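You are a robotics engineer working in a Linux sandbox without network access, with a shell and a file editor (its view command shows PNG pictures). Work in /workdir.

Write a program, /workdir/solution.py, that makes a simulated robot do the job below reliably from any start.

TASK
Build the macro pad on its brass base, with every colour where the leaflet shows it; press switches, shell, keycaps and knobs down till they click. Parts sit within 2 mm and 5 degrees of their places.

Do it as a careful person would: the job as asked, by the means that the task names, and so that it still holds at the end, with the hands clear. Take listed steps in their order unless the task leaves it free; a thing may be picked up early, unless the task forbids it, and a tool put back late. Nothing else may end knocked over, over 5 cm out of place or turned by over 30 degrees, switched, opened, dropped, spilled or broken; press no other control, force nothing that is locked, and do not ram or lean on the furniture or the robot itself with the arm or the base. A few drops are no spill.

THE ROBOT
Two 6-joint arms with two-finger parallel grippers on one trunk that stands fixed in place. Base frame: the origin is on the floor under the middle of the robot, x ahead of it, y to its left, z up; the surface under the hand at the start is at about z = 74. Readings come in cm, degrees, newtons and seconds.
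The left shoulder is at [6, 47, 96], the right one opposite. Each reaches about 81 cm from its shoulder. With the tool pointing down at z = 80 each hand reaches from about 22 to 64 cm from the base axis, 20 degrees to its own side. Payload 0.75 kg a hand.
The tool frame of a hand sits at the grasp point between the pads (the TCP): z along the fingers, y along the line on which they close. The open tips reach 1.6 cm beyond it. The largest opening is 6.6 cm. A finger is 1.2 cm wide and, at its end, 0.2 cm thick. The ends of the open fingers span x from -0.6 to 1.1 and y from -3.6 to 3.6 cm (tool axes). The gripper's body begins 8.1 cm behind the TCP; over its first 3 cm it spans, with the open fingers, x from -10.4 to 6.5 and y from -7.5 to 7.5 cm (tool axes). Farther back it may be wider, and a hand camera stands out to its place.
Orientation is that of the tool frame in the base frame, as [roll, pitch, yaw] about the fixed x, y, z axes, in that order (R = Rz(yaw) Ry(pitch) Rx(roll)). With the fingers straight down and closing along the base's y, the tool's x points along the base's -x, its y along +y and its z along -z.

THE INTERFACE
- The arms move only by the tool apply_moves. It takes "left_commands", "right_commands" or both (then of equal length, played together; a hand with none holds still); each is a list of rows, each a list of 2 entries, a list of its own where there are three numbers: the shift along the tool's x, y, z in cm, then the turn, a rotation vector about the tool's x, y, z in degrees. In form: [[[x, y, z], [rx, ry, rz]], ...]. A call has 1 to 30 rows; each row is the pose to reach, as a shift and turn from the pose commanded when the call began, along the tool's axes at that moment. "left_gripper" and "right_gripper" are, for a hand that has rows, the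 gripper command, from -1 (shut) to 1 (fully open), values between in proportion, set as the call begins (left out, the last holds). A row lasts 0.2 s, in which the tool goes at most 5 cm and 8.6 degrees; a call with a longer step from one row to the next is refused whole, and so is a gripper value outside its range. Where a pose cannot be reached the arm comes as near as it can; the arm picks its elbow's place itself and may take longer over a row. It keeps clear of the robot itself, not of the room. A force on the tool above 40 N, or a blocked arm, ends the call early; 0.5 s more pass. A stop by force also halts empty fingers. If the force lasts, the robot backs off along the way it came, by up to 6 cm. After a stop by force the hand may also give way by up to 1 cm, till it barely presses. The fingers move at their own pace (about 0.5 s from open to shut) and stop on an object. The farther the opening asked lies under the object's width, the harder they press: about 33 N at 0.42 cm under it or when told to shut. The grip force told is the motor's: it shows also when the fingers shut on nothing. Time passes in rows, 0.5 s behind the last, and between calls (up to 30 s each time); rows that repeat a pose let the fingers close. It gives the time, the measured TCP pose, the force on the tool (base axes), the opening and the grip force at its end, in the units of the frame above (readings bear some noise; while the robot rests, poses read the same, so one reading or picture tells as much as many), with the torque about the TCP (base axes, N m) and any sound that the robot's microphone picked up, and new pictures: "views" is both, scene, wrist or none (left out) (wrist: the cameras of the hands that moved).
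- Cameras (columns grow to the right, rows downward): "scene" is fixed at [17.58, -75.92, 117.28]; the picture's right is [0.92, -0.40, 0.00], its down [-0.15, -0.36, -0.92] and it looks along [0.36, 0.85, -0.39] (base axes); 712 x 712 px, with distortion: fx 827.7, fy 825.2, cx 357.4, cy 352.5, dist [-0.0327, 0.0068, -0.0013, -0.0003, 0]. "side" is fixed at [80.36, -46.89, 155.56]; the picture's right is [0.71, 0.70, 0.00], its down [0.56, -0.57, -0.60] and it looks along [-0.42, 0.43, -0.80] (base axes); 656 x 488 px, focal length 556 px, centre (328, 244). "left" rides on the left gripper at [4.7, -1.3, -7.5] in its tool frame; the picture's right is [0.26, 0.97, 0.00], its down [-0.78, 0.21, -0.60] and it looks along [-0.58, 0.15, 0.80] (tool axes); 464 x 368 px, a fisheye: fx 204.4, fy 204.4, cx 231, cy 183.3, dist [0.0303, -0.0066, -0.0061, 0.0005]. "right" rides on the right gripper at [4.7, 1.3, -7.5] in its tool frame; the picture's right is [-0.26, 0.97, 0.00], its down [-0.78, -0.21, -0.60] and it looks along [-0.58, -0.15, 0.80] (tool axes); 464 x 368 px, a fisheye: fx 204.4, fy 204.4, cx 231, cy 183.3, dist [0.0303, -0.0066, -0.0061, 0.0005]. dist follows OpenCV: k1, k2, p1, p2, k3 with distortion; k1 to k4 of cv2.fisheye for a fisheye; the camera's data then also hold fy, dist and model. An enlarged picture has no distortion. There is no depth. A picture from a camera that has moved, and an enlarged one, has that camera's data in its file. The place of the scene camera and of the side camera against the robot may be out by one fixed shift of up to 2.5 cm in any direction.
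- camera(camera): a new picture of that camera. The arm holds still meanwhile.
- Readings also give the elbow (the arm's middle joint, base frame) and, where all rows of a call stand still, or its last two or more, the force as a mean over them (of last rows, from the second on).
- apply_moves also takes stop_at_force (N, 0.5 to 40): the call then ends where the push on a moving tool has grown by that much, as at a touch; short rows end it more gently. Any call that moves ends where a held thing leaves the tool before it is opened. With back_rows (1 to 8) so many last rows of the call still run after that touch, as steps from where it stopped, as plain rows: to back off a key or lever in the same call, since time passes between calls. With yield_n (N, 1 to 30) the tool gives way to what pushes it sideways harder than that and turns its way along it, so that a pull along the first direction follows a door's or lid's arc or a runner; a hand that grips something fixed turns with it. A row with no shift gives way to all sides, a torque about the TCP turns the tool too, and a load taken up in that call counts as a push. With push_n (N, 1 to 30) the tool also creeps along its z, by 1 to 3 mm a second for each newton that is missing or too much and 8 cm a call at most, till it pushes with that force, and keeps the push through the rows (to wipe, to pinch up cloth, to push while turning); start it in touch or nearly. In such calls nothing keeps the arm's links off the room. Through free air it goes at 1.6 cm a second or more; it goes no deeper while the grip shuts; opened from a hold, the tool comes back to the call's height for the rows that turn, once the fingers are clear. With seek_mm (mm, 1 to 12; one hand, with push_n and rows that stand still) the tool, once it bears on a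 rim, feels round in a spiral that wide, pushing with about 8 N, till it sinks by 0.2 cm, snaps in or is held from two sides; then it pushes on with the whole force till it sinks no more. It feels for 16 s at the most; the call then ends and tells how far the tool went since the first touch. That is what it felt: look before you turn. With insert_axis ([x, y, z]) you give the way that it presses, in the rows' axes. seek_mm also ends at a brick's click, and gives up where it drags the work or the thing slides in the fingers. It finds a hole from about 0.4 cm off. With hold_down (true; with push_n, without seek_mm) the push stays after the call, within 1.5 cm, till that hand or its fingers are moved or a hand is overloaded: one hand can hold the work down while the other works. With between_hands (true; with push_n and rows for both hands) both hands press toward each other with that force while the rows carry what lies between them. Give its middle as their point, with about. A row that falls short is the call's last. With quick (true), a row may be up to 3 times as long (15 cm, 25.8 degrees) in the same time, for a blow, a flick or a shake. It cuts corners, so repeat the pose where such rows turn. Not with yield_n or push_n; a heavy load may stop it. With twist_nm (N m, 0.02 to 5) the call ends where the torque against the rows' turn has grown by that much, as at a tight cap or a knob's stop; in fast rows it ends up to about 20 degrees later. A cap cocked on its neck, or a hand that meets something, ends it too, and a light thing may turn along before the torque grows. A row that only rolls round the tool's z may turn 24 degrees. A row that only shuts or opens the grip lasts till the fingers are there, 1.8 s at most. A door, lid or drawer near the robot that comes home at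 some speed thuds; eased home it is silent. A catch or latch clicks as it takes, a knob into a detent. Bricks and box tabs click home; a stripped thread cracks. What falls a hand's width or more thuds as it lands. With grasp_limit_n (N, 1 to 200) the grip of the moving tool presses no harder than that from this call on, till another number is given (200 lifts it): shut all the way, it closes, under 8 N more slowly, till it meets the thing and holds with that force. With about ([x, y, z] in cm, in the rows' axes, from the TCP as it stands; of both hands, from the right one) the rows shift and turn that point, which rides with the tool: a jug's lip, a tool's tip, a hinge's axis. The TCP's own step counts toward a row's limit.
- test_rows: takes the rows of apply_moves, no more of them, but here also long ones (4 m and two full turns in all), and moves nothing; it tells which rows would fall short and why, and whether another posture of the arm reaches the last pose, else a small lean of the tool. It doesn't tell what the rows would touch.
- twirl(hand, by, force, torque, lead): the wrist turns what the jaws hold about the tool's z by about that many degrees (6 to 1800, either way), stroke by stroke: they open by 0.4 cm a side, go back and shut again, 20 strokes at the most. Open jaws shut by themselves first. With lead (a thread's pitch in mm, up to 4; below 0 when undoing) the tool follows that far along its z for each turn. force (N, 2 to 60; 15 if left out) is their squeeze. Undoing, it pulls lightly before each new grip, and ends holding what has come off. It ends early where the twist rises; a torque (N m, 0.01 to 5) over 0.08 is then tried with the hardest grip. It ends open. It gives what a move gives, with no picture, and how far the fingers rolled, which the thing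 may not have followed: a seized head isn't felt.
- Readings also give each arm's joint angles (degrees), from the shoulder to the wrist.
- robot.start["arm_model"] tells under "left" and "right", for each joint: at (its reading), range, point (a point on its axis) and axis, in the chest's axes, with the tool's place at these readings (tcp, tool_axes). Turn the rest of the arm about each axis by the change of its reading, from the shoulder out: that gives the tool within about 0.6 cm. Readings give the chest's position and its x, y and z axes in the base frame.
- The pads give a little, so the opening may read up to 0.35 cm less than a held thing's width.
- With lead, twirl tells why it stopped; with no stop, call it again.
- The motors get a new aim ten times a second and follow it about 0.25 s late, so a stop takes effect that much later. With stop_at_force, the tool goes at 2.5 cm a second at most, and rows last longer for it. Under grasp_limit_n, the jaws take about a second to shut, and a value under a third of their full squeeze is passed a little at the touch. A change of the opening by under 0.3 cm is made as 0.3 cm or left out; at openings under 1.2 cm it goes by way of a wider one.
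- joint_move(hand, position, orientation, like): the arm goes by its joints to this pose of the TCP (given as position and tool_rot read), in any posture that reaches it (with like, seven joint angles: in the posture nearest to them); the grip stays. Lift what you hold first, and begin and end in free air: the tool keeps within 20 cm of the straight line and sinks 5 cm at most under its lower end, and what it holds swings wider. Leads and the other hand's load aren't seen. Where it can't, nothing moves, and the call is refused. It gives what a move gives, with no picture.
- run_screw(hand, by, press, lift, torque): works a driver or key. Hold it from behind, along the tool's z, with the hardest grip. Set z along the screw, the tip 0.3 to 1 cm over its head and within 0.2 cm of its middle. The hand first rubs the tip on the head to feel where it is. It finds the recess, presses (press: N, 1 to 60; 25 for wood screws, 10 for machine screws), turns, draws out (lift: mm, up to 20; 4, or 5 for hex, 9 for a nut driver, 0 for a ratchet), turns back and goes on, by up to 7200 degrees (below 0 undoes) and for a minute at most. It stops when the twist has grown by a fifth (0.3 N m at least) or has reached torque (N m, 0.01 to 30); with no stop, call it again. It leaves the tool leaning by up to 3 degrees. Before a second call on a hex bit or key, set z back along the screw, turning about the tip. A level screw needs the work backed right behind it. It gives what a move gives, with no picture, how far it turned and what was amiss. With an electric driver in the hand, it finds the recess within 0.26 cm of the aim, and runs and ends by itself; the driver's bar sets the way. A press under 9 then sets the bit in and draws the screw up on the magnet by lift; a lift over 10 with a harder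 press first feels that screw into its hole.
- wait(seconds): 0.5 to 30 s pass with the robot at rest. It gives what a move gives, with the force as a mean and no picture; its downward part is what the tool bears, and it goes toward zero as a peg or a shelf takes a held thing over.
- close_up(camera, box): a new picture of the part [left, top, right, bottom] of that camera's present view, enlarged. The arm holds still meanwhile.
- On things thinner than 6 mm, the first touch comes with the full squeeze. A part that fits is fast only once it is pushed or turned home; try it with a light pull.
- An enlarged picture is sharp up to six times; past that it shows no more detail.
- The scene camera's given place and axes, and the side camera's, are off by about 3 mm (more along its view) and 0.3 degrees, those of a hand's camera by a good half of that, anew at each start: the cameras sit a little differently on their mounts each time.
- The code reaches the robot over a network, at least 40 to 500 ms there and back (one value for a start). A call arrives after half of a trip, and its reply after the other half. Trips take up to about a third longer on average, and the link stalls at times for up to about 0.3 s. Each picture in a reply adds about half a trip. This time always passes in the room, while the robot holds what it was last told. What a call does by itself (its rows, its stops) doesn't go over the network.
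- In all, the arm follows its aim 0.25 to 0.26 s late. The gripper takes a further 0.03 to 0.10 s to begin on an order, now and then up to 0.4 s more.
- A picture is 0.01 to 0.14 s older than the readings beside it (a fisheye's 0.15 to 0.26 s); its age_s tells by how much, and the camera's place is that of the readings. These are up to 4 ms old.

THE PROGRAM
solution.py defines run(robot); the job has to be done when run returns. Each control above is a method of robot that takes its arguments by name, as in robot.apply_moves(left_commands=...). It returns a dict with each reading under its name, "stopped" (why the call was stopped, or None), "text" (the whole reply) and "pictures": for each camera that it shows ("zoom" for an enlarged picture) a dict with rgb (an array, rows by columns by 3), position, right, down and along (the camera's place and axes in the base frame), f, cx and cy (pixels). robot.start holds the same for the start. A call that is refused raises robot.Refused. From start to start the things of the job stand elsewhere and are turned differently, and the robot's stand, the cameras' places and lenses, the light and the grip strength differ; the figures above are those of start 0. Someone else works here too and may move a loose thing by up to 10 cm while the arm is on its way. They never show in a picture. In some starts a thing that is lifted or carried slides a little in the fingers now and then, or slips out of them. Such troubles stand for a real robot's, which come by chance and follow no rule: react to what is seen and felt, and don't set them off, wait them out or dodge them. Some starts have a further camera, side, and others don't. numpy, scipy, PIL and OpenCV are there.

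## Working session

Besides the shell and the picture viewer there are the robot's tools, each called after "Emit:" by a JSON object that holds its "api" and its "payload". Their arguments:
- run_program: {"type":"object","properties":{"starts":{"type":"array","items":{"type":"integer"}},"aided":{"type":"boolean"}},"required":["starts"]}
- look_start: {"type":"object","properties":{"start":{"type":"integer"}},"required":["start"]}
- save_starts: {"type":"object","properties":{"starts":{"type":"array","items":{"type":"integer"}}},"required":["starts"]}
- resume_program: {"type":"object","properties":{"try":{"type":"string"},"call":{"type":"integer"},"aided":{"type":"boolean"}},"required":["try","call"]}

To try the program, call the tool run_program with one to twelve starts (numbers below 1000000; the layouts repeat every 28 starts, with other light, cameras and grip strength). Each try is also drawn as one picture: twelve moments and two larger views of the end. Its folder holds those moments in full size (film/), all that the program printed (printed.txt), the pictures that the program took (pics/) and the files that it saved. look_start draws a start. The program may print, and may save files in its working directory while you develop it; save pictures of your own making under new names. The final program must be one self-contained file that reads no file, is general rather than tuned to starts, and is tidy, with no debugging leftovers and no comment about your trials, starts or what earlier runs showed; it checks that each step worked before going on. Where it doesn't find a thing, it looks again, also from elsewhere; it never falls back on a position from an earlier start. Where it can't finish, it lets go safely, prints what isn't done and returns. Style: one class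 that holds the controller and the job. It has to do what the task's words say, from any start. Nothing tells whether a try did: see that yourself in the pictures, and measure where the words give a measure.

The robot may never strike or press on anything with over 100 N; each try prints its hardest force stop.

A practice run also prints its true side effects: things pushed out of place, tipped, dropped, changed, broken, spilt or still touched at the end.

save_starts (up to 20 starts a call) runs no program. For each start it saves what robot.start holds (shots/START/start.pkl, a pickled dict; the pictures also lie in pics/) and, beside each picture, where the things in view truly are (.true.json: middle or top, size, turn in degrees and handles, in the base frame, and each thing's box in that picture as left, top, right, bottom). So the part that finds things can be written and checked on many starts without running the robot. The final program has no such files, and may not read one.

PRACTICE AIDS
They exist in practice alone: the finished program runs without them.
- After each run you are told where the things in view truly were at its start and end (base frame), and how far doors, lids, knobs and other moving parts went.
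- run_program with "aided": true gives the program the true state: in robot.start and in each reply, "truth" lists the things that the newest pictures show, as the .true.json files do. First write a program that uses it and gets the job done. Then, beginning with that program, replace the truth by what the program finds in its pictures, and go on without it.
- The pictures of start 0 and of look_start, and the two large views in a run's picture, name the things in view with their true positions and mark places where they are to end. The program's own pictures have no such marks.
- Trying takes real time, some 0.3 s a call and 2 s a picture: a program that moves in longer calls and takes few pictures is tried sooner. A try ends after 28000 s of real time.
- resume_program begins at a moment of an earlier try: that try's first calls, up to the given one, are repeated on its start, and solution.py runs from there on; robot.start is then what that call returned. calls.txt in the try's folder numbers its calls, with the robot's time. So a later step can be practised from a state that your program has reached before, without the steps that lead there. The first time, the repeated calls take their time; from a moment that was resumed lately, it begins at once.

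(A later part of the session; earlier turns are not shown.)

```bash
cd /workdir && sed -n 1,440p src/40_builder.py
```

```text
# ---------------------------------------------------------------- the job

TABLE = 74.0
TRAVEL = TABLE + 8.5
WORKPLACE = frame((28.4, -2.5, TABLE), (0, 0, -90))         # both hands reach the pad here, pointing down
LOOKOUTS = [(x, y) for x in (30, 43, 55) for y in (-6, 10, 25, 40)]     # of the left hand; the right one mirrors them
TIP = np.array([0.385, 0.0, 1.52])                          # middle of the fingertips in the tool frame
OPEN = 6.6
WRIST = 20.0                                                # how far the wrist lies behind the tool
REACH = 57.3                                                # farthest that a wrist works from its shoulder
TIPPINGS = [(0, 0, 0), (20, 0, 0), (-20, 0, 0), (0, 20, 0), (0, -20, 0)]
TRIES = 6

# A joint comes to rest this far (degrees) behind its command: the middle and half the width of its friction band.
LAG = np.array([-0.06, -1.15, -0.3, 0.0, 0.0, 0.0])
BAND = np.array([0.11, 1.25, 0.3, 0.15, 0.27, 0.2])
SHAKE = np.array([0.4, 0, 0, 0.8, 1.0, 0.8])
STIR = np.array([[0.45, 0, 0, 0, 0, 0], [0, 0, 0, 0, 1.2, 0]]).T
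STIFFNESS = np.array([4.3, 4.3, 4.3, 2.1, 2.1, 2.1])        # N m per degree
SHOULDER, ELBOW, SPIN = 1, 2, 5
PRECISION = np.array([0.015, 0.015, 0.2, 0.7, 0.7, 0.3])    # how nearly a fine step should meet its pose

Trouble = RuntimeError


def grasp(tips, turn, lean=0):
    """Tool pose with the fingertips at a point, the camera's side at a yaw, and the wrist leaning to that side."""
    return frame(tips, (0, 0, turn)) @ frame(turn=(0, lean, 0)) @ DOWN @ frame(-TIP)


def tipped(thing, pose, turn):
    """A pose turned about the thing's middle."""
    middle = frame((0, 0, thing.top / 2))
    return pose @ middle @ frame(turn=turn) @ inv(middle)


def better(fit_a, fit_b):
    return fit_a.ok and fit_a.score > fit_b.score + 0.02 and fit_a.evidence > 1.04 * fit_b.evidence


def stance(thing):
    """The pose that a thing takes between the fingers: they set a small one upright if it leans toward either."""
    return tipped(thing, thing.pose, (-thing.small * np.degrees(np.arcsin(thing.pose[2, 1])), 0, 0))


def covers(thing, p):
    """Whether a place lies within a thing's outline, seen from above."""
    return thing.pose is not None and (np.abs(apply(inv(thing.pose), (p[0], p[1], TABLE))[:2]) < thing.half).all()


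class PadBuilder:
    """Drags the base to where both hands reach it, builds the pad there, and puts pad and trays back.

    One Kalman filter holds the places of all things and the error of each hand's readings. As that error
    changes with posture, the filter also remembers what it was when the working hand last stood over the pad.
    """

    def __init__(self, robot):
        self.robot = robot
        self.left, self.right = self.hands = [self.new_hand(name) for name in ("left", "right")]
        self.things = things_of_the_job()
        self.pad, self.case_tray, self.key_tray, *self.parts = self.things
        self.trays = self.case_tray, self.key_tray
        self.at_pad = SimpleNamespace(hand=None, error=np.zeros(6), looked=None)
        for k, item in enumerate([*self.hands, self.at_pad, *self.things]):
            item.block = slice(6 * k, 6 * k + 6)
        self.doubt = np.kron(np.eye(3 + len(self.things)), doubt_of(0.5, 3))
        self.mating = None
        self.read(robot.start)

    # ------------------------------------------------------------ readings and frames

    def new_hand(self, name):
        start = self.robot.start
        tool, eye = tool_of(start, name), view_of(start["pictures"][name])
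        return SimpleNamespace(name=name, side=1 if name == "left" else -1, chain=chain_of(start, name),
                               command=tool, rest=np.zeros(6), eye=eye, lens=inv(tool) @ eye.T,
                               mount=inv(tool) @ eye.T, error=np.zeros(6), looked=tool, white=None,
                               held=None, grip=None, hold=None, source=None)

    def read(self, reply):
        for hand in self.hands:
            hand.tool = tool_of(reply, hand.name)
            joints = np.array(reply[hand.name + "_joint angles"])[JOINTS]
            exact = backward(hand.chain, hand.tool, joints)
            hand.joints = joints if exact is None else exact
            hand.opening = reply[hand.name + "_gripper_width"]
        sounds = " ".join(line for line in reply["text"].splitlines() if line.startswith("heard"))
        if self.mating and ("snap" in sounds or "click" in sounds):
            self.mating.clicked = True

    def call(self, control, **arguments):
        try:
            reply = getattr(self.robot, control)(**arguments)
        except self.robot.Refused as refusal:
            raise Trouble(f"{control} was refused: {refusal}") from refusal
        if "left_position" in reply:
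            self.read(reply)
        return reply

    def other(self, hand):
        return self.right if hand is self.left else self.left

    def hand_for(self, thing):
        return self.right if thing.small or thing is self.key_tray else self.left

    @staticmethod
    def bearing(hand, p):
        out = p - hand.chain.points[SHOULDER]
        return frame(turn=(0, 0, np.degrees(np.arctan2(out[1], out[0]))))

    def corrected(self, hand, T, sign=1):
        """Where the tool truly is when it reads T; with sign -1, what it reads when it truly is at T."""
        out = frame(turn=apply(self.bearing(hand, T[:3, 3]), sign * hand.error[3:])) @ T
        out[:3, 3] = T[:3, 3] + sign * hand.error[:3]
        return out

    def where(self, hand):
        return self.corrected(hand, hand.tool)

    def posture(self, hand, goal):
        """Joint angles that put the tool truly at a pose, or None if it is out of reach."""
        goal = self.corrected(hand, goal, -1)
        waist = yaw_of(self.bearing(hand, goal[:3, 3]))
        spin = wrap(waist + 180 - yaw_of(goal))
        joints = backward(hand.chain, goal, np.array([-hand.side * waist, 30, 80, 0, 70, -hand.side * spin]))
        low, high = hand.chain.limits.T
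        return joints if joints is not None and (low + 2 < joints).all() and (joints < high - 2).all() else None

    def reaches(self, hand, goal):
        """Whether a hand can work at a pose, with room left for corrections."""
        if apart(apply(goal, (0, 0, -WRIST)), hand.chain.points[SHOULDER]) > REACH:
            return False
        joints = self.posture(hand, goal)
        return joints is not None and abs(joints[SPIN]) < 165

    # ------------------------------------------------------------ moving

    def send(self, hand, aims, opening=None, rest=2, **options):
        """Leads the commanded pose through a list of joint angles, and lets the arm come to rest."""
        path, last = [], hand.command
        for aim in aims:
            T = forward(hand.chain, np.clip(aim, *(hand.chain.limits + (0.3, -0.3)).T))[0]
            n = steps_for(last, T, 4.8, 8.3)
            path += [between(last, T, i / n) for i in range(1, n)] + [T]
            last = T
        path += [last] * rest
        if opening is not None:
            options[hand.name + "_gripper"] = float(np.clip(2 * opening / OPEN - 1, -1, 1))
        while path:
            rows = [inv(hand.command) @ T for T in path[:30]]
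            options[hand.name + "_commands"] = [[T[:3, 3].tolist(), turn_of(T).tolist()] for T in rows]
            reply = self.call("apply_moves", **options)
            hand.command, path = path[len(rows) - 1], path[30:]
            if reply["stopped"]:
                hand.command = hand.tool
                raise Trouble(reply["stopped"])

    def slack(self, hand):
        """How far each joint's command leads it, from the middle of its friction band."""
        aim = backward(hand.chain, hand.command, hand.joints)
        return np.zeros(6) if aim is None else aim - hand.joints - LAG

    def follow(self, hand, path, **options):
        """Runs through joint angles, commanding each joint ahead by its friction."""
        way, aims = self.slack(hand) / BAND, []
        for last, joints in zip([hand.joints] + path, path):
            way = np.clip(way + (joints - last) / 0.05, -1, 1)
            aims.append(joints + LAG + way * BAND)
        self.send(hand, aims, **options)

    def line(self, hand, goal, step=2.0, **options):
        """Moves the tool straight to a pose, `step` cm at a time."""
        start, goal = hand.tool, self.corrected(hand, goal, -1)
        n, path = steps_for(start, goal, step, 3 * step), [hand.joints]
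        for i in range(n):
            path.append(backward(hand.chain, between(start, goal, (i + 1) / n), path[-1]))
            if path[-1] is None:
                raise Trouble("a place is out of reach")
        self.follow(hand, path[1:], **options)

    def swing(self, hand, goal, **options):
        """Moves the tool to a pose by its joints, starting and ending gently and not dipping on the way."""
        end = self.posture(hand, goal)
        if end is None:
            raise Trouble("a place is out of reach")
        n, path = int(np.ceil(np.max(np.abs(end - hand.joints) / (2.5, 2.5, 4, 5, 5, 5)))) + 1, []
        for share in (1 - np.cos(np.pi * np.arange(1, n + 1) / n)) / 2:
            joints = hand.joints + share * (end - hand.joints)
            T = forward(hand.chain, joints)[0]
            T[2, 3] = max(T[2, 3], (1 - share) * hand.tool[2, 3] + share * (goal[2, 3] - hand.error[2]))
            raised = backward(hand.chain, T, joints)
            path.append(joints if raised is None else raised)
        self.follow(hand, path, **options)

    def rise(self, hand, by, step=0.7):
        """Goes straight up, or up and toward the shoulder where the arm is too stretched for that."""
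        goal = shifted(self.where(hand), (0, 0, by))
        if self.posture(hand, goal) is None:
            goal = shifted(goal, apply(self.bearing(hand, goal[:3, 3]), (-0.4 * by, 0, 0)))
        self.line(hand, goal, step)

    def travel(self, hand, goal, **options):
        """Goes to a pose over the top of everything."""
        if self.where(hand)[2, 3] < TRAVEL - 0.5:
            self.rise(hand, TRAVEL - self.where(hand)[2, 3], 1.5)
        self.swing(hand, shifted(goal, (0, 0, max(TRAVEL - goal[2, 3], 0))), **options)
        if goal[2, 3] < TRAVEL:
            self.line(hand, goal, 1.5)

    def jump(self, hand, goal):
        """Goes to a pose in free air by the robot's own joint move, which also sets the commanded pose anew."""
        joints = self.posture(hand, goal)
        joints = hand.joints if joints is None else joints
        goal = forward(hand.chain, joints)[0]
        angles = Rotation.from_matrix(goal[:3, :3]).as_euler("xyz", degrees=True)
        self.call("joint_move", hand=hand.name, position=goal[:3, 3].tolist(), orientation=angles.tolist(),
                  like=np.insert(joints, 2, 0).tolist())
        hand.command = goal

    @staticmethod
    def parking(hand):
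        return grasp((31, 33 * hand.side, TABLE + 17), 90 * hand.side)

    def park(self, hand):
        if np.linalg.norm(gap(hand.tool, self.parking(hand))[:3]) > 4:
            self.travel(hand, self.parking(hand))

    def fingers(self, hand, opening, **options):
        self.send(hand, [], opening=opening, rest=4, **options)

    def creep(self, hand, miss, shake=1.0):
        """Moves the tips one small step, never upward. The sticky elbow stays if it can, and a fading shake frees the wrist."""
        tool, rates = forward(hand.chain, hand.joints)
        rates[:3] += np.radians(np.cross(rates[3:].T, tool[:3, :3] @ TIP)).T
        miss, rates = miss / PRECISION, rates / PRECISION[:, None]
        step = np.insert(np.linalg.lstsq(np.delete(rates, ELBOW, 1), miss, rcond=None)[0], ELBOW, 0)
        if np.abs(miss - rates @ step).max() > 2:
            step = np.linalg.lstsq(rates, miss, rcond=None)[0]
        slack = np.where(SHAKE * shake > 0, hand.rest, self.slack(hand))
        if step[SHOULDER] > 0.05:
            slack[SHOULDER] = max(slack[SHOULDER], 0.55)
        else:
            step[SHOULDER], slack[SHOULDER] = 0, min(slack[SHOULDER], 0.3)
        aim = hand.joints + LAG + slack + step
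        self.send(hand, [aim + SHAKE * shake * share for share in (1, -0.7, 0.4, 0)], rest=1)
        hand.rest += 0.3 * (shake == 1) * (np.clip(self.slack(hand), -0.3, 0.3) - hand.rest)

    def miss(self, hand, goal):
        """Shift and turn that would take the fingertips to where they are with the tool at a pose."""
        return gap(self.where(hand) @ frame(TIP), goal @ frame(TIP))

    def lower(self, hand, goal, height=0.0, within=0.05, shake=1.0):
        """Lets the tool down till it stands at a height over a pose, or bears on something. Gives the height reached."""
        stalls = trims = 0
        for _ in range(25):
            miss = self.miss(hand, goal)
            above = -miss[2] - height
            trims += above < 0.08
            if stalls >= 2 or trims > 4 or (above < 0.08 and np.hypot(*miss[:2]) < within):
                break
            drop = np.clip(above, 0, max(0.3, above / 2)) * (above > 0.08)
            z = hand.tool[2, 3]
            self.creep(hand, np.r_[0.9 * miss[:2], -drop, 0.7 * miss[3:]], shake)
            stalls = (stalls + 1) * (drop > 0 and z - hand.tool[2, 3] < 0.25 * drop)
        return -self.miss(hand, goal)[2]

    def align(self, hand, goal, height, within, sag):
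        """Lowers the tool, and comes down anew whenever it ends up aside, or lower than it may sag."""
        for attempt in range(5):
            if attempt:
                self.rise(hand, 1.2)
            over = self.lower(hand, goal, height, within) - height
            if over > 0.3 or (over > -sag and np.hypot(*self.miss(hand, goal)[:2]) < within + 0.04):
                break
        return over

    def stir(self, hand):
        """Leads the tool round in small circles while it bears on something, so that a part finds its hole."""
        aim = hand.joints + LAG + self.slack(hand)
        turns = np.linspace(0, 3, 25)
        self.send(hand, [aim + np.sin(np.pi * turn / 3) ** 0.5 * STIR @ (np.cos(2 * np.pi * turn), np.sin(2 * np.pi * turn))
                         for turn in turns[1:-1]] + [aim])

    def bear(self, hand, force):
        """Pushes straight down from where the tool is: each joint is led ahead by its share of the load."""
        give = -np.degrees(forward(hand.chain, hand.joints)[1][2]) / 100 * force / STIFFNESS
        slack = self.slack(hand)
        lead = give + BAND * np.sign(give) * (np.abs(give) > 0.05)
        self.send(hand, [hand.joints + LAG + slack + (lead - slack) * share for share in (1 / 3, 2 / 3, 1)])

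    def relax(self, hand):
        """Leads every joint to where it stands, so that the tool presses on nothing."""
        self.send(hand, [hand.joints + LAG])

    # ------------------------------------------------------------ measuring

    def picture(self, hand, box=None):
        """A view from a hand's camera, whole or enlarged, set at the camera's true place."""
        if box is None:
            view = view_of(self.call("camera", camera=hand.name)["pictures"][hand.name])
        else:
            view = view_of(self.call("close_up", camera=hand.name, box=[float(b) for b in box])["pictures"]["zoom"])
        view.reading = view.T @ inv(hand.lens)
        view.T = self.corrected(hand, view.reading) @ hand.mount
        return view

    def in_the_way(self, hand, thing=None):
        """What may hide a thing, with a margin: the hand's fingers, what they hold, and large parts that lie about."""
        tool = self.where(hand)
        others = [(grown(finger_shape(max(hand.opening - 0.1, 0)), 0.03), tool)]
        if hand.held:
            others.append((grown(hand.held.form, 0.25 if not hand.held.small else 0.1), tool @ hand.grip))
        if thing is not None and not thing.rest:
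            others += [(grown(part.form, 0.5), part.pose) for part in self.lying() if not part.small]
        return others

    def lying(self):
        """The parts that lie loose in known places."""
        return [part for part in self.parts if part.known and all(part is not hand.held for hand in self.hands)]

    def close_ups(self, hand, form, pose, others, margin, most=3):
        """Enlarged views that together show what the camera can see of a shape."""
        eye = hand.eye
        eye.T = self.where(hand) @ hand.mount
        pixels = seen_edges(eye, form, pose, others, 1.0).pixels
        if len(pixels) < 8:
            return []
        spare = margin * eye.f[0] / np.linalg.norm(pose[:3, 3] - eye.T[:3, 3])
        along = pixels[:, np.argmax(np.ptp(pixels, axis=0))]
        count = int(min(most, np.ceil(np.ptp(along) / 130)))
        share = np.minimum((along - along.min()) / np.ptp(along) * count, count - 1).astype(int)
        size, views = np.array(eye.rgb.shape[1::-1]), []
        for k in np.unique(share):
            low, high = pixels[share == k].min(0), pixels[share == k].max(0)
            half = np.clip((high - low).max() / 2 + spare, 39, 110)
            middle = np.clip((low + high) / 2, half, size - half)
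            views.append(self.picture(hand, np.r_[middle - half, middle + half]))
        return views

    def match(self, hand, thing, views, guesses, doubt, others):
        """The best fit of a thing to views from some first guesses; `ok` tells whether its shape and colour are there."""
        fits = [fit(views, thing.form, guess, doubt, others, seed) for seed, guess in enumerate(guesses)]
        if max(f.score for f in fits) < thing.good + 0.1:
            fits += [fit(views, thing.form, guesses[0], doubt, others, seed) for seed in (21, 22)]
        found = max(fits, key=lambda f: f.evidence)
        found.ok = found.score > thing.good
        if found.ok and thing.small:
            colours = [each.colour for each in self.things if each.kind == thing.kind]
            found.ok = colour_seen(views, thing, found.pose, hand.white, others, colours) == thing.colour
        if not thing.period:
            found.pose = found.pose @ frame(turn=(0, 0, yaw_of(guesses[0]) - yaw_of(found.pose)))
        return found

    def suppose(self, thing, pose, shift, turn):
        """Forgets what was known of a thing's place, for a new guess that may be off by about these amounts."""
        thing.pose = pose
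        self.doubt[thing.block] = self.doubt[:, thing.block] = 0
        self.doubt[thing.block, thing.block] = doubt_of(shift, turn)

    def expect(self, hand, thing):
        """How all errors bear on where a hand's camera sees a thing, and the covariance of that."""
        way = gap(hand.looked, hand.tool)
        way = np.linalg.norm(way[:3]) + np.linalg.norm(way[3:5]) + abs(way[5]) / 10
        self.doubt[hand.block, hand.block] += doubt_of(0.018, 0.08) * way
        hand.looked, p = hand.tool, self.where(hand)[:3, 3]
        effect = np.zeros((6, len(self.doubt)))
        effect[:, thing.block] = np.eye(6)
        effect[:, hand.block] = -lever(inv(thing.pose) @ frame(p))
        effect[:, hand.block][:, 3:] = effect[:, hand.block][:, 3:] @ self.bearing(hand, p)[:3, :3]
        noise = doubt_of(0.25, 1) if thing in self.trays else doubt_of(0.02, 0.15)
        return effect, effect @ self.doubt @ effect.T + noise

    def learn(self, hand, thing, found):
        """Shares what a fit has shown between the hand's error and the places of the things."""
        effect, doubt = self.expect(hand, thing)
        gain = self.doubt @ effect.T @ np.linalg.inv(doubt)
        change = gain @ change_of(inv(thing.pose) @ found.pose)
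        self.doubt -= gain @ (doubt - found.doubt) @ gain.T
        for each in *self.hands, self.at_pad:
            each.error += change[each.block]
        for each in self.things:
            if each.pose is not None:
                each.pose = each.pose @ frame(*change[each.block].reshape(2, 3))

    def copy_error(self, source, target):
        """Hands on an estimate of a hand's error with all that is known about it."""
        target.error, target.looked = source.error.copy(), source.looked
        self.doubt[target.block] = self.doubt[source.block]
        self.doubt[:, target.block] = self.doubt[:, source.block]

    def measure(self, hand, thing, wary=True):
        """Looks closely at a thing where it should be. Tells whether it is there.

        A wary look also allows for a surprise: the thing shifted or tipped, or one key mistaken for the next.
        """
        (effect, doubt), others = self.expect(hand, thing), self.in_the_way(hand, thing)
        margin = 0.4 + 0.5 * wary + 2.5 * np.sqrt(doubt[:2, :2].max())
        views = self.close_ups(hand, thing.form, thing.pose, others, margin)
        found = self.match(hand, thing, views, [thing.pose], doubt, others)
        if wary and thing.small:
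            guesses = [tipped(thing, found.pose, turn) for turn in TIPPINGS]
            wide = self.match(hand, thing, views, guesses, doubt_of(0.25, (4, 4, 2)), others)
            if better(wide, found):
                found = wide
                self.suppose(thing, found.pose, 5, 30)
        elif wary:
            loose, surprise = thing.rest > 0, np.zeros_like(self.doubt)
            surprise[hand.block, hand.block] = doubt_of(0.15, 0.8)
            surprise[thing.block, thing.block] = doubt_of((0.5, 0.5, 0.2 * loose), (3 * loose, 0.7 * loose, 2))
            steps = (0,) if thing in self.trays else (0, -PITCH, PITCH)
            guesses = [pose @ frame((x, 0, 0)) for pose in (found.pose, thing.pose) for x in steps]
            wide = self.match(hand, thing, views, guesses, doubt + effect @ surprise @ effect.T, others)
            if better(wide, found):
                found = wide
                self.doubt += surprise
        if found.ok:
            self.learn(hand, thing, found)
        return found.ok

    def insist(self, hand, thing, wary=True):
        thing.known = self.measure(hand, thing, wary)
        if not thing.known:
            raise Trouble(f"the {thing.name} isn't where it was")

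    def measure_grip(self, hand):
        """Finds how the held part sits in the fingers, between which it may have slid or swung."""
        tool, part = self.where(hand), hand.held
        others = self.in_the_way(hand)[:1]
        views = self.close_ups(hand, part.form, tool @ hand.grip, others, 0.7, 2)
        for view in views:
            view.T = tool @ hand.mount
        found = self.match(hand, part, views, [tool @ hand.grip], doubt_of((0.15, 0.1, 0.2), (1.3, 2, 1.3)), others)
        if found.score < part.good + 0.08:
            swung = [tool @ frame(TIP) @ frame(turn=(0, by, 0)) @ frame(-TIP) @ hand.grip for by in (0, -12, 12, -24, 24)]
            wide = self.match(hand, part, views, swung, doubt_of((0.4, 0.1, 0.4), (2, 6, 2)), others)
            found = wide if wide.score > found.score + 0.04 else found
        if not found.ok:
            raise Trouble(f"the {part.name} doesn't sit in the fingers as it should")
        hand.grip = inv(tool) @ found.pose
```

```bash
cd /workdir && sed -n 440,880p src/40_builder.py; cat src/50_run.py; cat build.sh; cat tmp/full.py
```

```text
        hand.grip = inv(tool) @ found.pose

    def find_fingers(self, hand):
        """Learns how the camera sits on the hand from the outline of the fingers."""
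        self.fingers(hand, 3.0)
        view = self.picture(hand, (140, 90, 324, 274))
        found = fit([view], finger_shape(hand.opening), view.T @ inv(hand.mount), doubt_of(0.2, 0.2))
        if found.score > 0.35:
            hand.mount = inv(found.pose) @ view.T

    # ------------------------------------------------------------ finding

    def look_out(self, hand, middle):
        """A whole view with a point of the table in the part that the fingers leave free, if the arm gets there."""
        for lean in (10, 20, 30, 40):
            goal = self.bearing(hand, middle) @ grasp((0, 0, 0), 180, lean)
            goal[:3, 3] = middle - goal[:3, :3] @ (hand.mount[:3, 3] + (-4, 0, 32))
            joints = self.posture(hand, goal)
            if joints is not None and joints[ELBOW] > 25:
                self.park(self.other(hand))
                self.travel(hand, goal, opening=None if hand.held else OPEN)
                view = self.picture(hand)
                hand.white = table_tone(view, middle, self.in_the_way(hand))
                return view
        return None

    def footing(self, thing, p):
        """How high above the table a thing would lie at a place."""
        if thing.rest and covers(self.pad, p):
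            return thing.seat
        on_tray = any(tray.pose is None or covers(tray, p) for tray in self.trays)
        return thing.rest if on_tray else min(thing.rest, 0.2)

    def confirm(self, hand, thing, guess):
        """Checks a sighting in enlarged views, every way round that the thing may lie, and notes its place."""
        def suppose(pose):
            stands = not thing.rest
            tilt = 0.05 if stands else 1 if thing.small else 3
            self.suppose(thing, levelled(pose, guess[2, 3]), (5, 5, 0.02 if stands else 0.5), (tilt, tilt, 10))

        ray = guess[:3, 3] - (self.where(hand) @ hand.mount)[:3, 3]
        guess = shifted(guess, ray / ray[2] * (TABLE + self.footing(thing, guess[:3, 3]) - guess[2, 3]))
        suppose(guess)
        prior, others = self.expect(hand, thing)[1], self.in_the_way(hand, thing)
        views = self.close_ups(hand, thing.form, guess, others, 1.5)
        turns = {self.case_tray.kind: (0, 90), "board": (0, 180), "plate": (0, 180), "shell": (0, 180)}
        fits = []
        for turn in turns.get(thing.kind, (0,)):
            pose = guess @ frame(turn=(0, 0, turn))
            if thing is self.pad or 0 < thing.period < 360:
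                period = min(thing.period, 180)
                pose = pose @ frame(turn=(0, 0, period * np.round(wrap(yaw_of(WORKPLACE) - yaw_of(pose)) / period)))
            elif not thing.period:
                pose = frame(pose[:3, 3]) @ frame(turn=turn_of(WORKPLACE))
            ray = apply(inv(pose), hand.eye.T[:3, 3])
            doubt = doubt_of((0.3, 0.3, 0.05), (*np.sqrt(prior.diagonal()[3:5]), 6 if thing.small else 2))
            doubt[:3, :3] += np.outer(ray, ray) / ray[2] ** 2 * prior[2, 2]
            fits.append(self.match(hand, thing, views, [pose], doubt, others))
        found = max(fits, key=lambda f: f.score)
        found.ok &= found.score > 0.42
        if found.ok:
            suppose(found.pose)
            self.learn(hand, thing, found)
        return found.ok

    def search(self, hand, things, near):
        """Looks for things round a point, and then from the other lookouts, the nearest first."""
        lookouts = sorted([(x, hand.side * y) for x, y in LOOKOUTS], key=lambda p: apart(p, near))
        for middle in [np.array([*p[:2], TABLE]) for p in [near] + lookouts]:
            missing = [thing for thing in things if not thing.known]
            view = self.look_out(hand, middle) if missing else None
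            if view is None:
                continue
            seen = [(score, thing, inv(view.T) @ pose) for thing in missing
                    for score, pose in sightings(view, thing, middle, hand.white, self.in_the_way(hand))]
            for _, thing, pose in sorted(seen, key=lambda sighting: (sighting[1] in self.trays, -sighting[0])):
                pose, last = self.corrected(hand, view.reading) @ hand.mount @ pose, thing.pose
                if not thing.known and not self.taken(pose, thing):
                    thing.known = self.confirm(hand, thing, pose)
                    thing.pose = thing.pose if thing.known else last

    def taken(self, pose, thing):
        """Whether a place is known to be that of another part."""
        return any(part.known and part.small == thing.small and apart(part.pose[:3, 3], pose[:3, 3]) < 1.2
                   for part in self.parts)

    def find(self, hand, thing):
        """Makes sure that a thing's place is known."""
        near = (50, 20 * hand.side * (thing is not self.pad)) if thing.pose is None else thing.pose[:3, 3]
        if thing is self.pad and not thing.known:
            self.at_pad.hand = None
        self.search(hand, [thing], near)
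        if not thing.known and not self.other(hand).held:
            self.search(self.other(hand), [thing], near)
        if not thing.known:
            raise Trouble(f"the {thing.name} is nowhere to be seen")

    # ------------------------------------------------------------ gripping

    def holds(self, hand, thing):
        """The ways to hold a thing, each as a cost, the tool's pose in the thing's frame and the width between the fingers."""
        turn, (hx, hy) = 90 + 90 * hand.side, thing.half
        if thing is self.pad:
            return [(0.01 * (along + lean), grasp((-hand.side * along, 0, thing.tips), turn, lean), 2 * hy)
                    for along in (0, 4, 7) for lean in (0, 10, 18, 26)]
        if thing in self.trays:
            rim = [(0.02 * abs(x), grasp((x, 0.15 - hy, thing.tips), turn), 0.3) for x in range(-8, 9)]
            rails = [(0.1 + 0.002 * abs(y), grasp((x, y, thing.tips), -90), 0.6) for x in (-5, 5) for y in range(-9, 5)]
            return rim + rails * (thing is self.case_tray)
        return [(0.01 * abs(along) + 0.3 * higher + 0.02 * (flip > 0), grasp((along, 0, thing.tips + higher), turn + flip), 2 * hy)
                for along in ((0,) if thing.small else (0, -1.5, 1.5, -3, 3))
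                for higher in (0, 0.2, 0.35) for flip in (0, 180)]

    def choose_hold(self, hand, thing, goal):
        """The hold that leaves the open fingers most clear of other things, within reach here and at a goal, or None."""
        around = [each for each in self.things if each is not thing and each.known and each is not self.other(hand).held]
        ranked = []
        for cost, grip, width in self.holds(hand, thing):
            opening, tool = min(width + (1.2 if width > 1 else 2.2), OPEN), stance(thing) @ grip
            tips = apply(tool, [TIP + (x * (0.5 + 0.35 * up), side * y, -up)
                                for x in (-1, 0, 1) for side in (-1, 1) for up in (0, 0.8, 1.6, 2.4)
                                for y in np.linspace(width / 2 + 0.1, opening / 2 + 0.2 + 0.45 * up, 4)])
            clear = min([tips[:, 2].min() - TABLE] + [clearance(each.form, apply(inv(each.pose), tips)) for each in around])
            ranked.append(SimpleNamespace(cost=cost - min(clear, 0.25 if width > 1 else 1.0), grip=grip, width=width, opening=opening))
        ranked.sort(key=lambda hold: hold.cost)
        return next((hold for hold in ranked if all(self.reaches(hand, T @ hold.grip) for T in (stance(thing), goal))), None)

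    def seize(self, hand, thing, hold):
        """Brings the fingers round a thing, looking at it twice on the way down, and shuts them."""
        def goal(height=0.0):
            return shifted(stance(thing) @ hold.grip, (0, 0, height))

        clear, tray = max(thing.top - thing.tips, 0), thing in self.trays
        self.park(self.other(hand))
        self.travel(hand, goal(clear + 2.5 + 6 * tray), opening=hold.opening)
        self.doubt[thing.block, thing.block] += doubt_of((0.2, 0.2, 0), (0, 0, 0.5))
        self.insist(hand, thing)
        if tray or apart(self.where(hand)[:3, 3], goal()[:3, 3]) > 0.5:
            self.line(hand, goal(clear + 2), 0.6)
        self.lower(hand, goal(), clear + 0.6, 0.2)
        if not tray:
            self.insist(hand, thing, wary=False)
        if self.align(hand, goal(), 0, 0.08, 0.15) > 0.4:
            raise Trouble(f"the fingers don't get round the {thing.name}")
        self.fingers(hand, 0, grasp_limit_n=thing.squeeze)
        if not max(hold.width - 0.4, 0.1) < hand.opening < hold.width + 0.15:
            thing.known = False
            raise Trouble(f"the grip on the {thing.name} missed")
        hand.held, hand.grip, hand.hold = thing, inv(self.where(hand)) @ stance(thing), hold

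    def let_go(self, hand):
        """Opens the fingers round what they hold, and lifts them clear."""
        self.relax(hand)
        thing, hand.held = hand.held, None
        pose = self.where(hand) @ hand.grip
        if thing.rest:
            self.suppose(thing, pose, 0.2, 2)
        else:
            self.suppose(thing, levelled(pose, TABLE), (0.3, 0.3, 0.02), (0.05, 0.05, 1.5))
        self.fingers(hand, min(hand.hold.opening, hand.hold.width + 0.9))
        self.rise(hand, 3)

    def drag(self, hand, thing, stops):
        """Slides the pad or a tray over the table through level poses, with all that lies on it, and looks at it there."""
        hold = self.choose_hold(hand, thing, stops[-1])
        if hold is None:
            raise Trouble(f"the {thing.name} is out of reach")
        self.seize(hand, thing, hold)
        thing.home = thing.pose if thing.home is None else thing.home
        riders = [(part, inv(thing.pose) @ part.pose) for part in self.lying() if covers(thing, part.pose[:3, 3])]
        try:
            for stop in stops:
                self.line(hand, shifted(stop, (0, 0, 0.05)) @ inv(hand.grip), 0.9)
            beyond = shifted(stop, (*gap(self.where(hand) @ hand.grip, stop)[:2], 0.05)) @ inv(hand.grip)
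            if self.posture(hand, beyond) is not None:
                self.line(hand, beyond, 0.5)
        finally:
            self.let_go(hand)
            for part, place in riders:
                self.suppose(part, thing.pose @ place, 0.4, 2)
        if thing in self.trays:
            self.rise(hand, 6, 1.5)
        self.insist(hand, thing)

    # ------------------------------------------------------------ bringing things within reach

    def move_pad(self, goal):
        """Drags the pad to a pose, passing between the trays only straight toward or away from the robot."""
        near, far = sorted((self.pad.pose[:3, 3], goal[:3, 3]), key=lambda p: p[0])
        corner = frame((near[0] + 3, far[1], TABLE), turn_of(goal))
        hand = min(self.hands, key=lambda hand: (hand.held is not None, apart(far, hand.chain.points[SHOULDER]) - hand.side))
        self.at_pad.hand = None
        self.drag(hand, self.pad, [corner, goal] if far[0] > corner[0, 3] else [goal])

    def haul(self, tray, goal):
        """Drags a tray to a pose, and finds the parts on it before and after."""
        hand = self.hand_for(tray)
        self.search(hand, [part for part in self.parts if self.hand_for(part) is hand], tray.pose[:3, 3])
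        riders = [part for part in self.lying() if covers(tray, part.pose[:3, 3])]
        try:
            self.drag(hand, tray, [goal])
        finally:
            for part in riders:
                part.known = False
        self.search(hand, riders, tray.pose[:3, 3])

    def bring_near(self, hand, part):
        """Hauls the tray under a part toward the robot till the hand reaches all that lies on it."""
        tray = self.key_tray if part.small else self.case_tray
        self.find(hand, tray)
        if not covers(tray, part.pose[:3, 3]):
            raise Trouble(f"the {part.name} is out of reach")
        way = unit(np.array([-1.0, -(tray is self.key_tray), 0]))
        places = [each.pose[:3, 3] for each in self.lying() if covers(tray, each.pose[:3, 3])]
        for length in np.arange(2, 16, 0.5):
            if max(apart(p + length * way, hand.chain.points[SHOULDER]) for p in places) < REACH - 1.5:
                break
        self.haul(tray, shifted(tray.pose, length * way))

    def ready_pad(self, hand):
        """Sees to it that both hands reach the pad, and that this one has had a good look at it."""
        if hand.held and not hand.held.small and not (self.pad.known and self.at_pad.hand is hand):
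            self.put_down(hand)
        self.find(hand, self.pad)
        if not all(self.reaches(self.hand_for(part), self.over(part, (0, 0, part.tips))) for part in self.parts):
            self.move_pad(WORKPLACE)
        if self.at_pad.hand is not hand:
            self.park(self.other(hand))
            for height in (9, 4):
                goal = self.pad.pose @ grasp((0, 0, self.pad.top + height), 90 + 90 * hand.side)
                self.travel(hand, goal, opening=None if hand.held else OPEN)
                self.insist(hand, self.pad)
            self.at_pad.hand = hand
            self.copy_error(hand, self.at_pad)

    # ------------------------------------------------------------ building

    def over(self, part, tips):
        """Tool pose with the fingertips at a point of a part that is in its place."""
        return self.pad.pose @ part.place @ grasp(tips, 90 + 90 * self.hand_for(part).side)

    def pick(self, hand, part):
        self.find(hand, part)
        if self.choose_hold(hand, part, WORKPLACE @ part.place) is None:
            self.bring_near(hand, part)
            self.find(hand, part)
        hold = self.choose_hold(hand, part, WORKPLACE @ part.place)
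        if hold is None:
            raise Trouble(f"the {part.name} is out of reach")
        self.seize(hand, part, hold)
        if not covers(self.pad, part.pose[:3, 3]):
            hand.source = hand.tool @ hand.grip
        self.rise(hand, 3)
        self.measure_grip(hand)

    @staticmethod
    def overreach(hand):
        """How much farther down the held part the fingertips are than they should be."""
        return hand.held.tips - apply(inv(hand.grip), TIP)[2]

    def insert(self, hand, part):
        """Carries the held part over its place on the pad and lets it down as far as it slides."""
        def goal(height=0.0):
            return shifted(self.pad.pose @ part.place @ inv(hand.grip), (0, 0, height))

        self.park(self.other(hand))
        self.copy_error(self.at_pad, hand)
        self.travel(hand, goal(part.entry + 3) if part.small else goal(part.entry + 1.5) @ frame((0, 4.5 * hand.side, 0)))
        self.measure_grip(hand)
        self.insist(hand, self.pad)
        if apart(self.where(hand)[:3, 3], goal()[:3, 3]) > 0.8:
            self.line(hand, goal(part.entry + 2.2), 0.6)
        self.lower(hand, goal(), part.entry + 0.9, 0.15)
        self.measure_grip(hand)
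        self.measure(hand, self.pad, wary=False)
        self.align(hand, goal(), part.entry + 0.1, 0.04, 0.25)
        free = part.free + np.clip(self.overreach(hand), 0, 0.15)
        for _ in range(3):
            if self.lower(hand, goal(), 0.15 * (part.kind == "switch"), 0.2, 0.5) < free:
                return
            self.stir(hand)
        raise Trouble(f"the {part.name} doesn't slide into its place")

    def press(self, hand, part, most):
        """Presses ever harder till a click is heard."""
        for force in range(8, most + 1, 6):
            if not part.clicked:
                self.bear(hand, force)

    def tap(self, hand, part):
        """Presses a part that lies in its place with the shut fingertips."""
        self.mating, goal = part, self.over(part, part.button)
        if np.linalg.norm(gap(self.where(hand), shifted(goal, (0, 0, 2)))[:3]) > 1:
            self.line(hand, shifted(goal, (0, 0, 2)), 0.6)
        self.fingers(hand, 0, grasp_limit_n=200)
        self.lower(hand, goal, 0.55)
        self.lower(hand, goal, 0, 0.2)
        self.press(hand, part, 20)
        self.relax(hand)
        self.rise(hand, 3)

    def sits(self, hand, part):
        """Looks at the pad and at a part on it. Tells whether the part lies in its place, pressed home or not."""
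        part.known = False
        self.doubt[self.pad.block, self.pad.block] += doubt_of((0.1, 0.1, 0), (0, 0, 0.5))
        bare, self.pad.form = self.pad.form, shape(self.pad.form, moved(part.form, part.place))
        try:
            whole = self.measure(hand, self.pad, wary=False)
        finally:
            self.pad.form = bare
        part.known = self.measure(hand, part)
        if self.at_pad.hand is hand:
            self.copy_error(hand, self.at_pad)
        return part.known and self.in_place(part) and (whole or part.small)

    def in_place(self, part):
        off = inv(self.pad.pose @ part.place) @ part.pose
        turn = abs(yaw_of(off)) if part.period else 0
        return np.hypot(*off[:2, 3]) < 0.2 and off[2, 3] < 0.4 and tilt_of(off) < (7 if part.small else 2.5) and turn < 5

    def lies_ready(self, hand, part):
        """Whether a part that isn't held lies in its place already."""
        self.find(hand, part)
        if apart(part.pose[:3, 3], (self.pad.pose @ part.place)[:3, 3]) > 1:
            return False
        self.travel(hand, self.over(part, (0, 0, part.top + 2)), opening=OPEN)
        return self.sits(hand, part)

    def lay(self, hand, part):
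        """Takes a part and lays it in its place. It is pressed in the same go, unless the fingers are in its way."""
        if not hand.held and covers(self.pad, part.pose[:3, 3]):
            self.pick(hand, part)
        self.ready_pad(hand)
        if not hand.held:
            self.pick(hand, part)
        if self.overreach(hand) > 0.35:
            self.put_down(hand)
            raise Trouble(f"the {part.name} was gripped too low")
        self.mating = part
        self.insert(hand, part)
        if part.kind != "switch":
            self.press(hand, part, 20 if part.button else 8)
        self.let_go(hand)
        if not self.sits(hand, part) and not part.clicked:
            raise Trouble(f"the {part.name} doesn't lie in its place")

    def assemble(self, part):
        """Puts a part in its place on the pad, and presses it till it clicks if it is one that does."""
        hand = self.hand_for(part)
        if not part.clicked and (hand.held or not self.lies_ready(hand, part)):
            self.lay(hand, part)
        if part.button and not part.clicked:
            self.tap(hand, part)
        if part.button and not part.clicked:
            raise Trouble(f"the {part.name} hasn't clicked")
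        self.pad.form = shape(self.pad.form, moved(part.form, part.place))
        if not part.small:
            self.pad.colour, self.pad.face = part.colour, part.seat + part.face
        self.pad.top = max(self.pad.top, part.seat + part.top)
        self.parts.remove(part)
        part.known = False

    # ------------------------------------------------------------ the whole job

    def put_down(self, hand):
        """Lays the held part back where it was taken from."""
        part = hand.held
        goal = self.corrected(hand, hand.source @ inv(hand.grip))
        self.travel(hand, shifted(goal, (0, 0, 2.5)))
        self.align(hand, goal, 0.8, 0.05, 0.3)
        self.lower(hand, goal, 0, 0.2)
        self.let_go(hand)
        part.known = False

    def recover(self, keep=False):
        """Gets both hands into free air after a mishap. A part that is still held is kept or laid back."""
        for hand in self.hands:
            thing = hand.held
            if thing and (thing.clicked or not thing.rest or hand.opening < hand.hold.width - 0.4):
                self.let_go(hand)
                thing.known = False
            elif self.where(hand)[2, 3] < TRAVEL - 1:
                self.relax(hand)
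                if not thing:
                    self.fingers(hand, min(hand.opening + 1, OPEN))
            if self.where(hand)[2, 3] < TRAVEL + 3:
                self.rise(hand, TRAVEL + 4 - self.where(hand)[2, 3])
                self.jump(hand, self.where(hand))
            if hand.held and not keep:
                self.put_down(hand)

    def persist(self, step, *arguments):
        """Tries a step till it works, with a fresh grip on every other try. Tells whether it did."""
        for attempt in range(TRIES):
            try:
                if attempt:
                    self.recover(keep=attempt % 2 == 1)
                step(*arguments)
                return True
            except Trouble as trouble:
                print(f"Try {attempt + 1}: {trouble}.")
        if step != self.recover:
            self.persist(self.recover)
        return False

    def wake(self):
        """Brings each hand to its own side, the one that is farther over first."""
        for hand in sorted(self.hands, key=lambda hand: -hand.side * hand.tool[1, 3]):
            self.jump(hand, self.parking(hand))
            self.find_fingers(hand)

    def survey(self):
        self.find(self.left, self.pad)
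        for hand, tray in zip(self.hands, self.trays):
            parts = [part for part in self.parts if self.hand_for(part) is hand]
            self.search(hand, parts + [tray], self.pad.pose[:3, 3] + (3, 26 * hand.side, 0))

    def put_back(self, thing):
        if thing.home is not None:
            self.find(self.hand_for(thing), thing)
            astray = apart(thing.pose[:3, 3], thing.home[:3, 3]) > 1.5
            if astray and thing is self.pad:
                self.move_pad(thing.home)
            elif astray:
                self.haul(thing, thing.home)

    def run(self):
        going = self.persist(self.wake) and self.persist(self.survey)
        while going and self.parts:
            going = self.persist(self.assemble, self.parts[0])
        undone = [f"fitting the {part.name}" for part in self.parts]
        undone += [f"putting the {thing.name} back" for thing in (*self.trays, self.pad)
                   if not self.persist(self.put_back, thing)]
        for hand in self.hands:
            self.persist(self.park, hand)
        print("Not done: " + ", ".join(undone) + "." if undone else "The macro pad is built.")
def run(robot):
    PadBuilder(robot).run()
#!/bin/bash
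# build.sh [extra files] -> solution.py
cd /workdir; for f in src/[0-4]*.py; do cat $f | sed -e :a -e '/^\n*$/{$d;N;ba' -e '}'; echo; echo; done > solution.py; cat "$@" >> solution.py; python3 -m py_compile solution.py
def run(robot):
    b=Dev(robot); guarded(b,b.run)
```

```bash
cd /workdir && cat dev/hook.py; cat lg.sh; cat tmp/ins.py
```

```text
import pickle, time, traceback
np.set_printoptions(precision=2,suppress=True,linewidth=220)
LOG=open('log.txt','w',buffering=1)
def say(*a): print(*a,file=LOG)
def draw(v,items,others=(),k=1):
    im=cv2.resize(v.rgb[...,::-1],None,fx=k,fy=k,interpolation=cv2.INTER_CUBIC)
    for i,(form,pose) in enumerate(items):
        s=seen_edges(v,form,pose,list(others)+[it for j,it in enumerate(items) if j!=i],4.0)
        for p in s.pixels: cv2.circle(im,tuple(np.round(((p+.5)*k-.5)*16).astype(int)),14,[(0,0,255),(255,0,255),(255,255,0)][i%3],-1,cv2.LINE_AA,4)
    return im
def p6(T): return np.r_[T[:3,3],turn_of(T@frame(turn=(0,0,-yaw_of(T))))[:2],yaw_of(T)]
class Dev(PadBuilder):
    def __init__(s,robot):
        s.n=0; s.truth={}; s.shots=0; s.t=0; s.log=[]; s.pics=0; s.depth=0; s.ctx=[]
        super().__init__(robot); s.note(robot.start)
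    def note(s,r):
        held=[h.held.name for h in s.hands if h.held]
        for t in r.get('truth') or []:
            o=s.truth.get(t['name']); s.truth[t['name']]=t
            if o and 'size' in t and np.linalg.norm(np.subtract(o['centre'],t['centre']))>.45 and not any(all(w in t['name'].split() for w in n.split()) for n in held):
                say('   MOVED',s.n,t['name'],o['centre'],o['yaw'],'->',t['centre'],t['yaw'],'tilt',t['tilt'],t['foot_top_z'])
        s.t=r.get('t',s.t)
    def call(s,control,**k):
        s.n+=1; r=super().call(control,**k); s.note(r)
        if 'left_position' in r:
            for h in s.hands: h.force=np.array(r[h.name+'_ft_force'])
            s.log.append((s.n,control,[(x.joints,x.force,x.tool,x.command) for x in s.hands]))
        for line in r['text'].split('\n'):
            if line.startswith('heard'): say('   SOUND',s.n,line[:200])
        if r.get('stopped'): say('   STOPPED',s.n,r['stopped'])
        return r
    def trd(s,name):
        for k,t in s.truth.items():
            if all(w in k.split() for w in name.split()): return t
    def true(s,name):
        t=s.trd(name); return frame((*t['centre'][:2],t['foot_top_z'][0]),(0,0,t['yaw'])) if t else None
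    def err(s,thing):
        t=s.trd(thing.name)
        if not t: return ''
        return f"err {(p6(thing.pose)-p6(s.true(thing.name)))[[0,1,2,5]]} tilt {tilt_of(thing.pose):.1f}/{t['tilt']}"
    def picture(s,hand,box=None):
        v=super().picture(hand,box); s.pics+=1; v.index=s.pics; return v
    def match(s,hand,thing,views,guesses,doubt,others,*a):
        pose=guesses[0]; t=time.process_time(); f=super().match(hand,thing,views,guesses,doubt,others,*a); s.shots+=1; t=time.process_time()-t
        if views:
            ims=[cv2.resize(draw(v,[(thing.form,f.pose)],others),(464,464)) for v in views]; cv2.imwrite(f'v{s.shots:03d}_m.jpg',np.hstack(ims),[cv2.IMWRITE_JPEG_QUALITY,85])
            pickle.dump(dict(views=[{k:x for k,x in vars(v).items() if k not in('rgb','slopes')} for v in views],form=thing.form if thing.kind=='base' else None,pose=pose,doubt=doubt,others=[p for _,p in others],opening=hand.opening,held=hand.held and hand.held.name,white=hand.white,found=f,name=thing.name,ctx=s.ctx[-1],true=s.trd(thing.name)),open(f'f{s.shots:03d}.pkl','wb'))
        say('  '*s.depth+f'[{s.n}] v{s.shots} {s.ctx[-1]} {thing.name}',p6(f.pose),'d',gap(pose,f.pose),f'{f.score:.2f} e{f.evidence:.0f} {t:.1f}s','' if f.ok else 'NO'); return f
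    def lower(s,hand,goal,*a,**k):
        n=s.n; z=super().lower(hand,goal,*a,**k); say('  '*s.depth+f'[{s.n}] lower {s.n-n} {a}',gap(goal,s.where(hand)),hand.force,hand.opening); return z
    def bear(s,hand,force):
        z=hand.tool[2,3]; super().bear(hand,force); say('  '*s.depth+f'[{s.n}] bear {force} dz {hand.tool[2,3]-z:.2f}',hand.force,hand.opening)
    def keep(s,tag):
        d={k:v for k,v in vars(s).items() if k not in('robot','log')}
        for x in s.hands: x.eye.slopes=None
        pickle.dump(d,open(f'state_{s.n}.pkl','wb')); say(f'== {tag}: call {s.n} t {s.t:.0f}')
def traced(name,loud):
    inner=getattr(PadBuilder,name)
    def f(s,*a,**k):
        thing=next((x for x in a if hasattr(x,'kind')),None)
        if name in('assemble','put_back'): s.keep(name+' '+thing.name)
        if loud: say('  '*s.depth+f'[{s.n}] > {name}',*[x.name for x in a if hasattr(x,'name')],*[x for x in a if isinstance(x,np.ndarray) and x.ndim==1],*[f'hold {p6(x.grip@frame(TIP)@inv(DOWN))} cost {x.cost:.2f}' for x in a if hasattr(x,'cost')])
        s.depth+=loud; s.ctx.append(name)
        try: r=inner(s,*a,**k)
        except Trouble as e:
            if not getattr(e,'told',0): e.told=1; say('  '*s.depth+f'[{s.n}] TROUBLE in {name}: {e}')
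            raise
        finally: s.depth-=loud; s.ctx.pop()
        if name in('confirm','measure') and r: say('  '*s.depth+'   ',s.err(thing),'hand',a[0].error)
        if name=='seize': say('  '*s.depth+'    grip',a[0].opening,a[0].force)
        if name=='sits':
            A,B=s.true('base'),s.true(thing.name)
            say('  '*s.depth+'    SITS',r,*([p6(inv(A@thing.place)@B)[[0,1,2,5]],s.trd(thing.name)['tilt']] if A is not None and B is not None else []))
        return r
    setattr(Dev,name,f)
for n in 'assemble put_back look_out seize drag haul insert tap recover let_go stir put_down lies_ready ready_pad'.split():
    if hasattr(PadBuilder,n): traced(n,1)
for n in 'confirm measure measure_grip sits pick search'.split(): traced(n,0)
def resumed(robot,path):
    b=Dev.__new__(Dev); vars(b).update(pickle.load(open('/workdir/runs/'+path+'.pkl','rb'))); b.robot=robot; b.log=[]; b.pics=0; b.mating=None; b.read(robot.start)
    for t,new in zip(b.things,things_of_the_job()):
        for k,v in vars(new).items():
            if not hasattr(t,k) or (t is not b.pad and (k in KINDS[t.kind] or k in('form','place'))): setattr(t,k,v)
    return b
def guarded(b,f):
    try: f()
    except Exception: say(traceback.format_exc()); print(traceback.format_exc()[-300:])
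    finally: say('END',b.n,'t',b.t,'pics',b.pics,'cpu',time.process_time()); pickle.dump(b.log,open('joints.pkl','wb'))
#!/bin/bash
# lg.sh run_start from to : log lines between two call numbers
d=$(ls -d /workdir/runs/*$1* | tail -1)
awk -v a=$2 -v b=$3 '{ if (match($0,/\[[0-9]+\]/)) n=substr($0,RSTART+1,RLENGTH-2)+0; if (n>=a && n<=b) print }' $d/log.txt | grep -v "${4:-MOVED}" | sed -e 's/^ *//' -e 's/  */ /g' -e 's/\[ /[/g' -e 's/ \]/]/g' | cut -c1-170
# ins.py RUN kind : one line per insertion: pick z miss, tips depth in part frame, stall heights, outcome
import glob,re,sys,pickle,numpy as np
exec(open('/workdir/dev/rf.py').read()); TIP=np.array([.385,0,1.52])
for run in sorted(glob.glob(f'/workdir/runs/{sys.argv[1]}*')):
    cur=None; out=[]
    for l in open(run+'/log.txt'):
        m=re.search(r'\[(\d+)\] > (seize|insert) (\w+) (\w+ \w+)',l)
        if m and m.group(2)=='seize': cur=m.group(4); zm=None
        if cur is None or sys.argv[2] not in cur: continue
        if m and m.group(2)=='insert': out.append(f'\n{run[-3:]} {m.group(1):>4} {cur[:9]:9} pick {zm}')
        if not out and 'lower' not in l: continue
        m=re.search(r'lower \d+ \(0, 0.08\) \[([^\]]*)\]',l)
        if m: zm=m.group(1).split()[2]
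        if not out: continue
        m=re.search(r' v(\d+) measure_grip',l)
        if m:
            d=pickle.load(open(f'{run}/f{int(m.group(1)):03d}.pkl','rb')); tips=apply(inv(d['found'].pose)@d['others'][0],TIP)[2]; sc=d['found'].score
        m=re.search(r'lower \d+ \(0\.\d+, 0.2, 0.5\) \[([^\]]*)\]',l)
        if m:
            v=[float(x) for x in m.group(1).split()]
            out.append((f' tips {tips:.2f} s{sc:.2f}' if out[-1][0]=='\n' else '')+f' h{v[2]:.2f}')
        m=re.search(r'bear (\d+) dz (\S+)',l)
        if m: out.append(f' b{m.group(1)}:{m.group(2)}')
        if 'SOUND' in l: out.append(' SNAP')
        if '> tap' in l: out.append(' tap')
        if 'SITS' in l: out.append(' '+re.sub(r'\s+',' ',l.strip()[5:]).replace('[ ','[').replace(' ]',']'))
        if 'TROUBLE' in l: out.append(' !'+l.split(': ',1)[1].strip()[-22:])
    print(''.join(out),end='')
print()
```

```bash
cd /workdir && ./build.sh dev/hook.py tmp/full.py && echo built
```

```text
built
```

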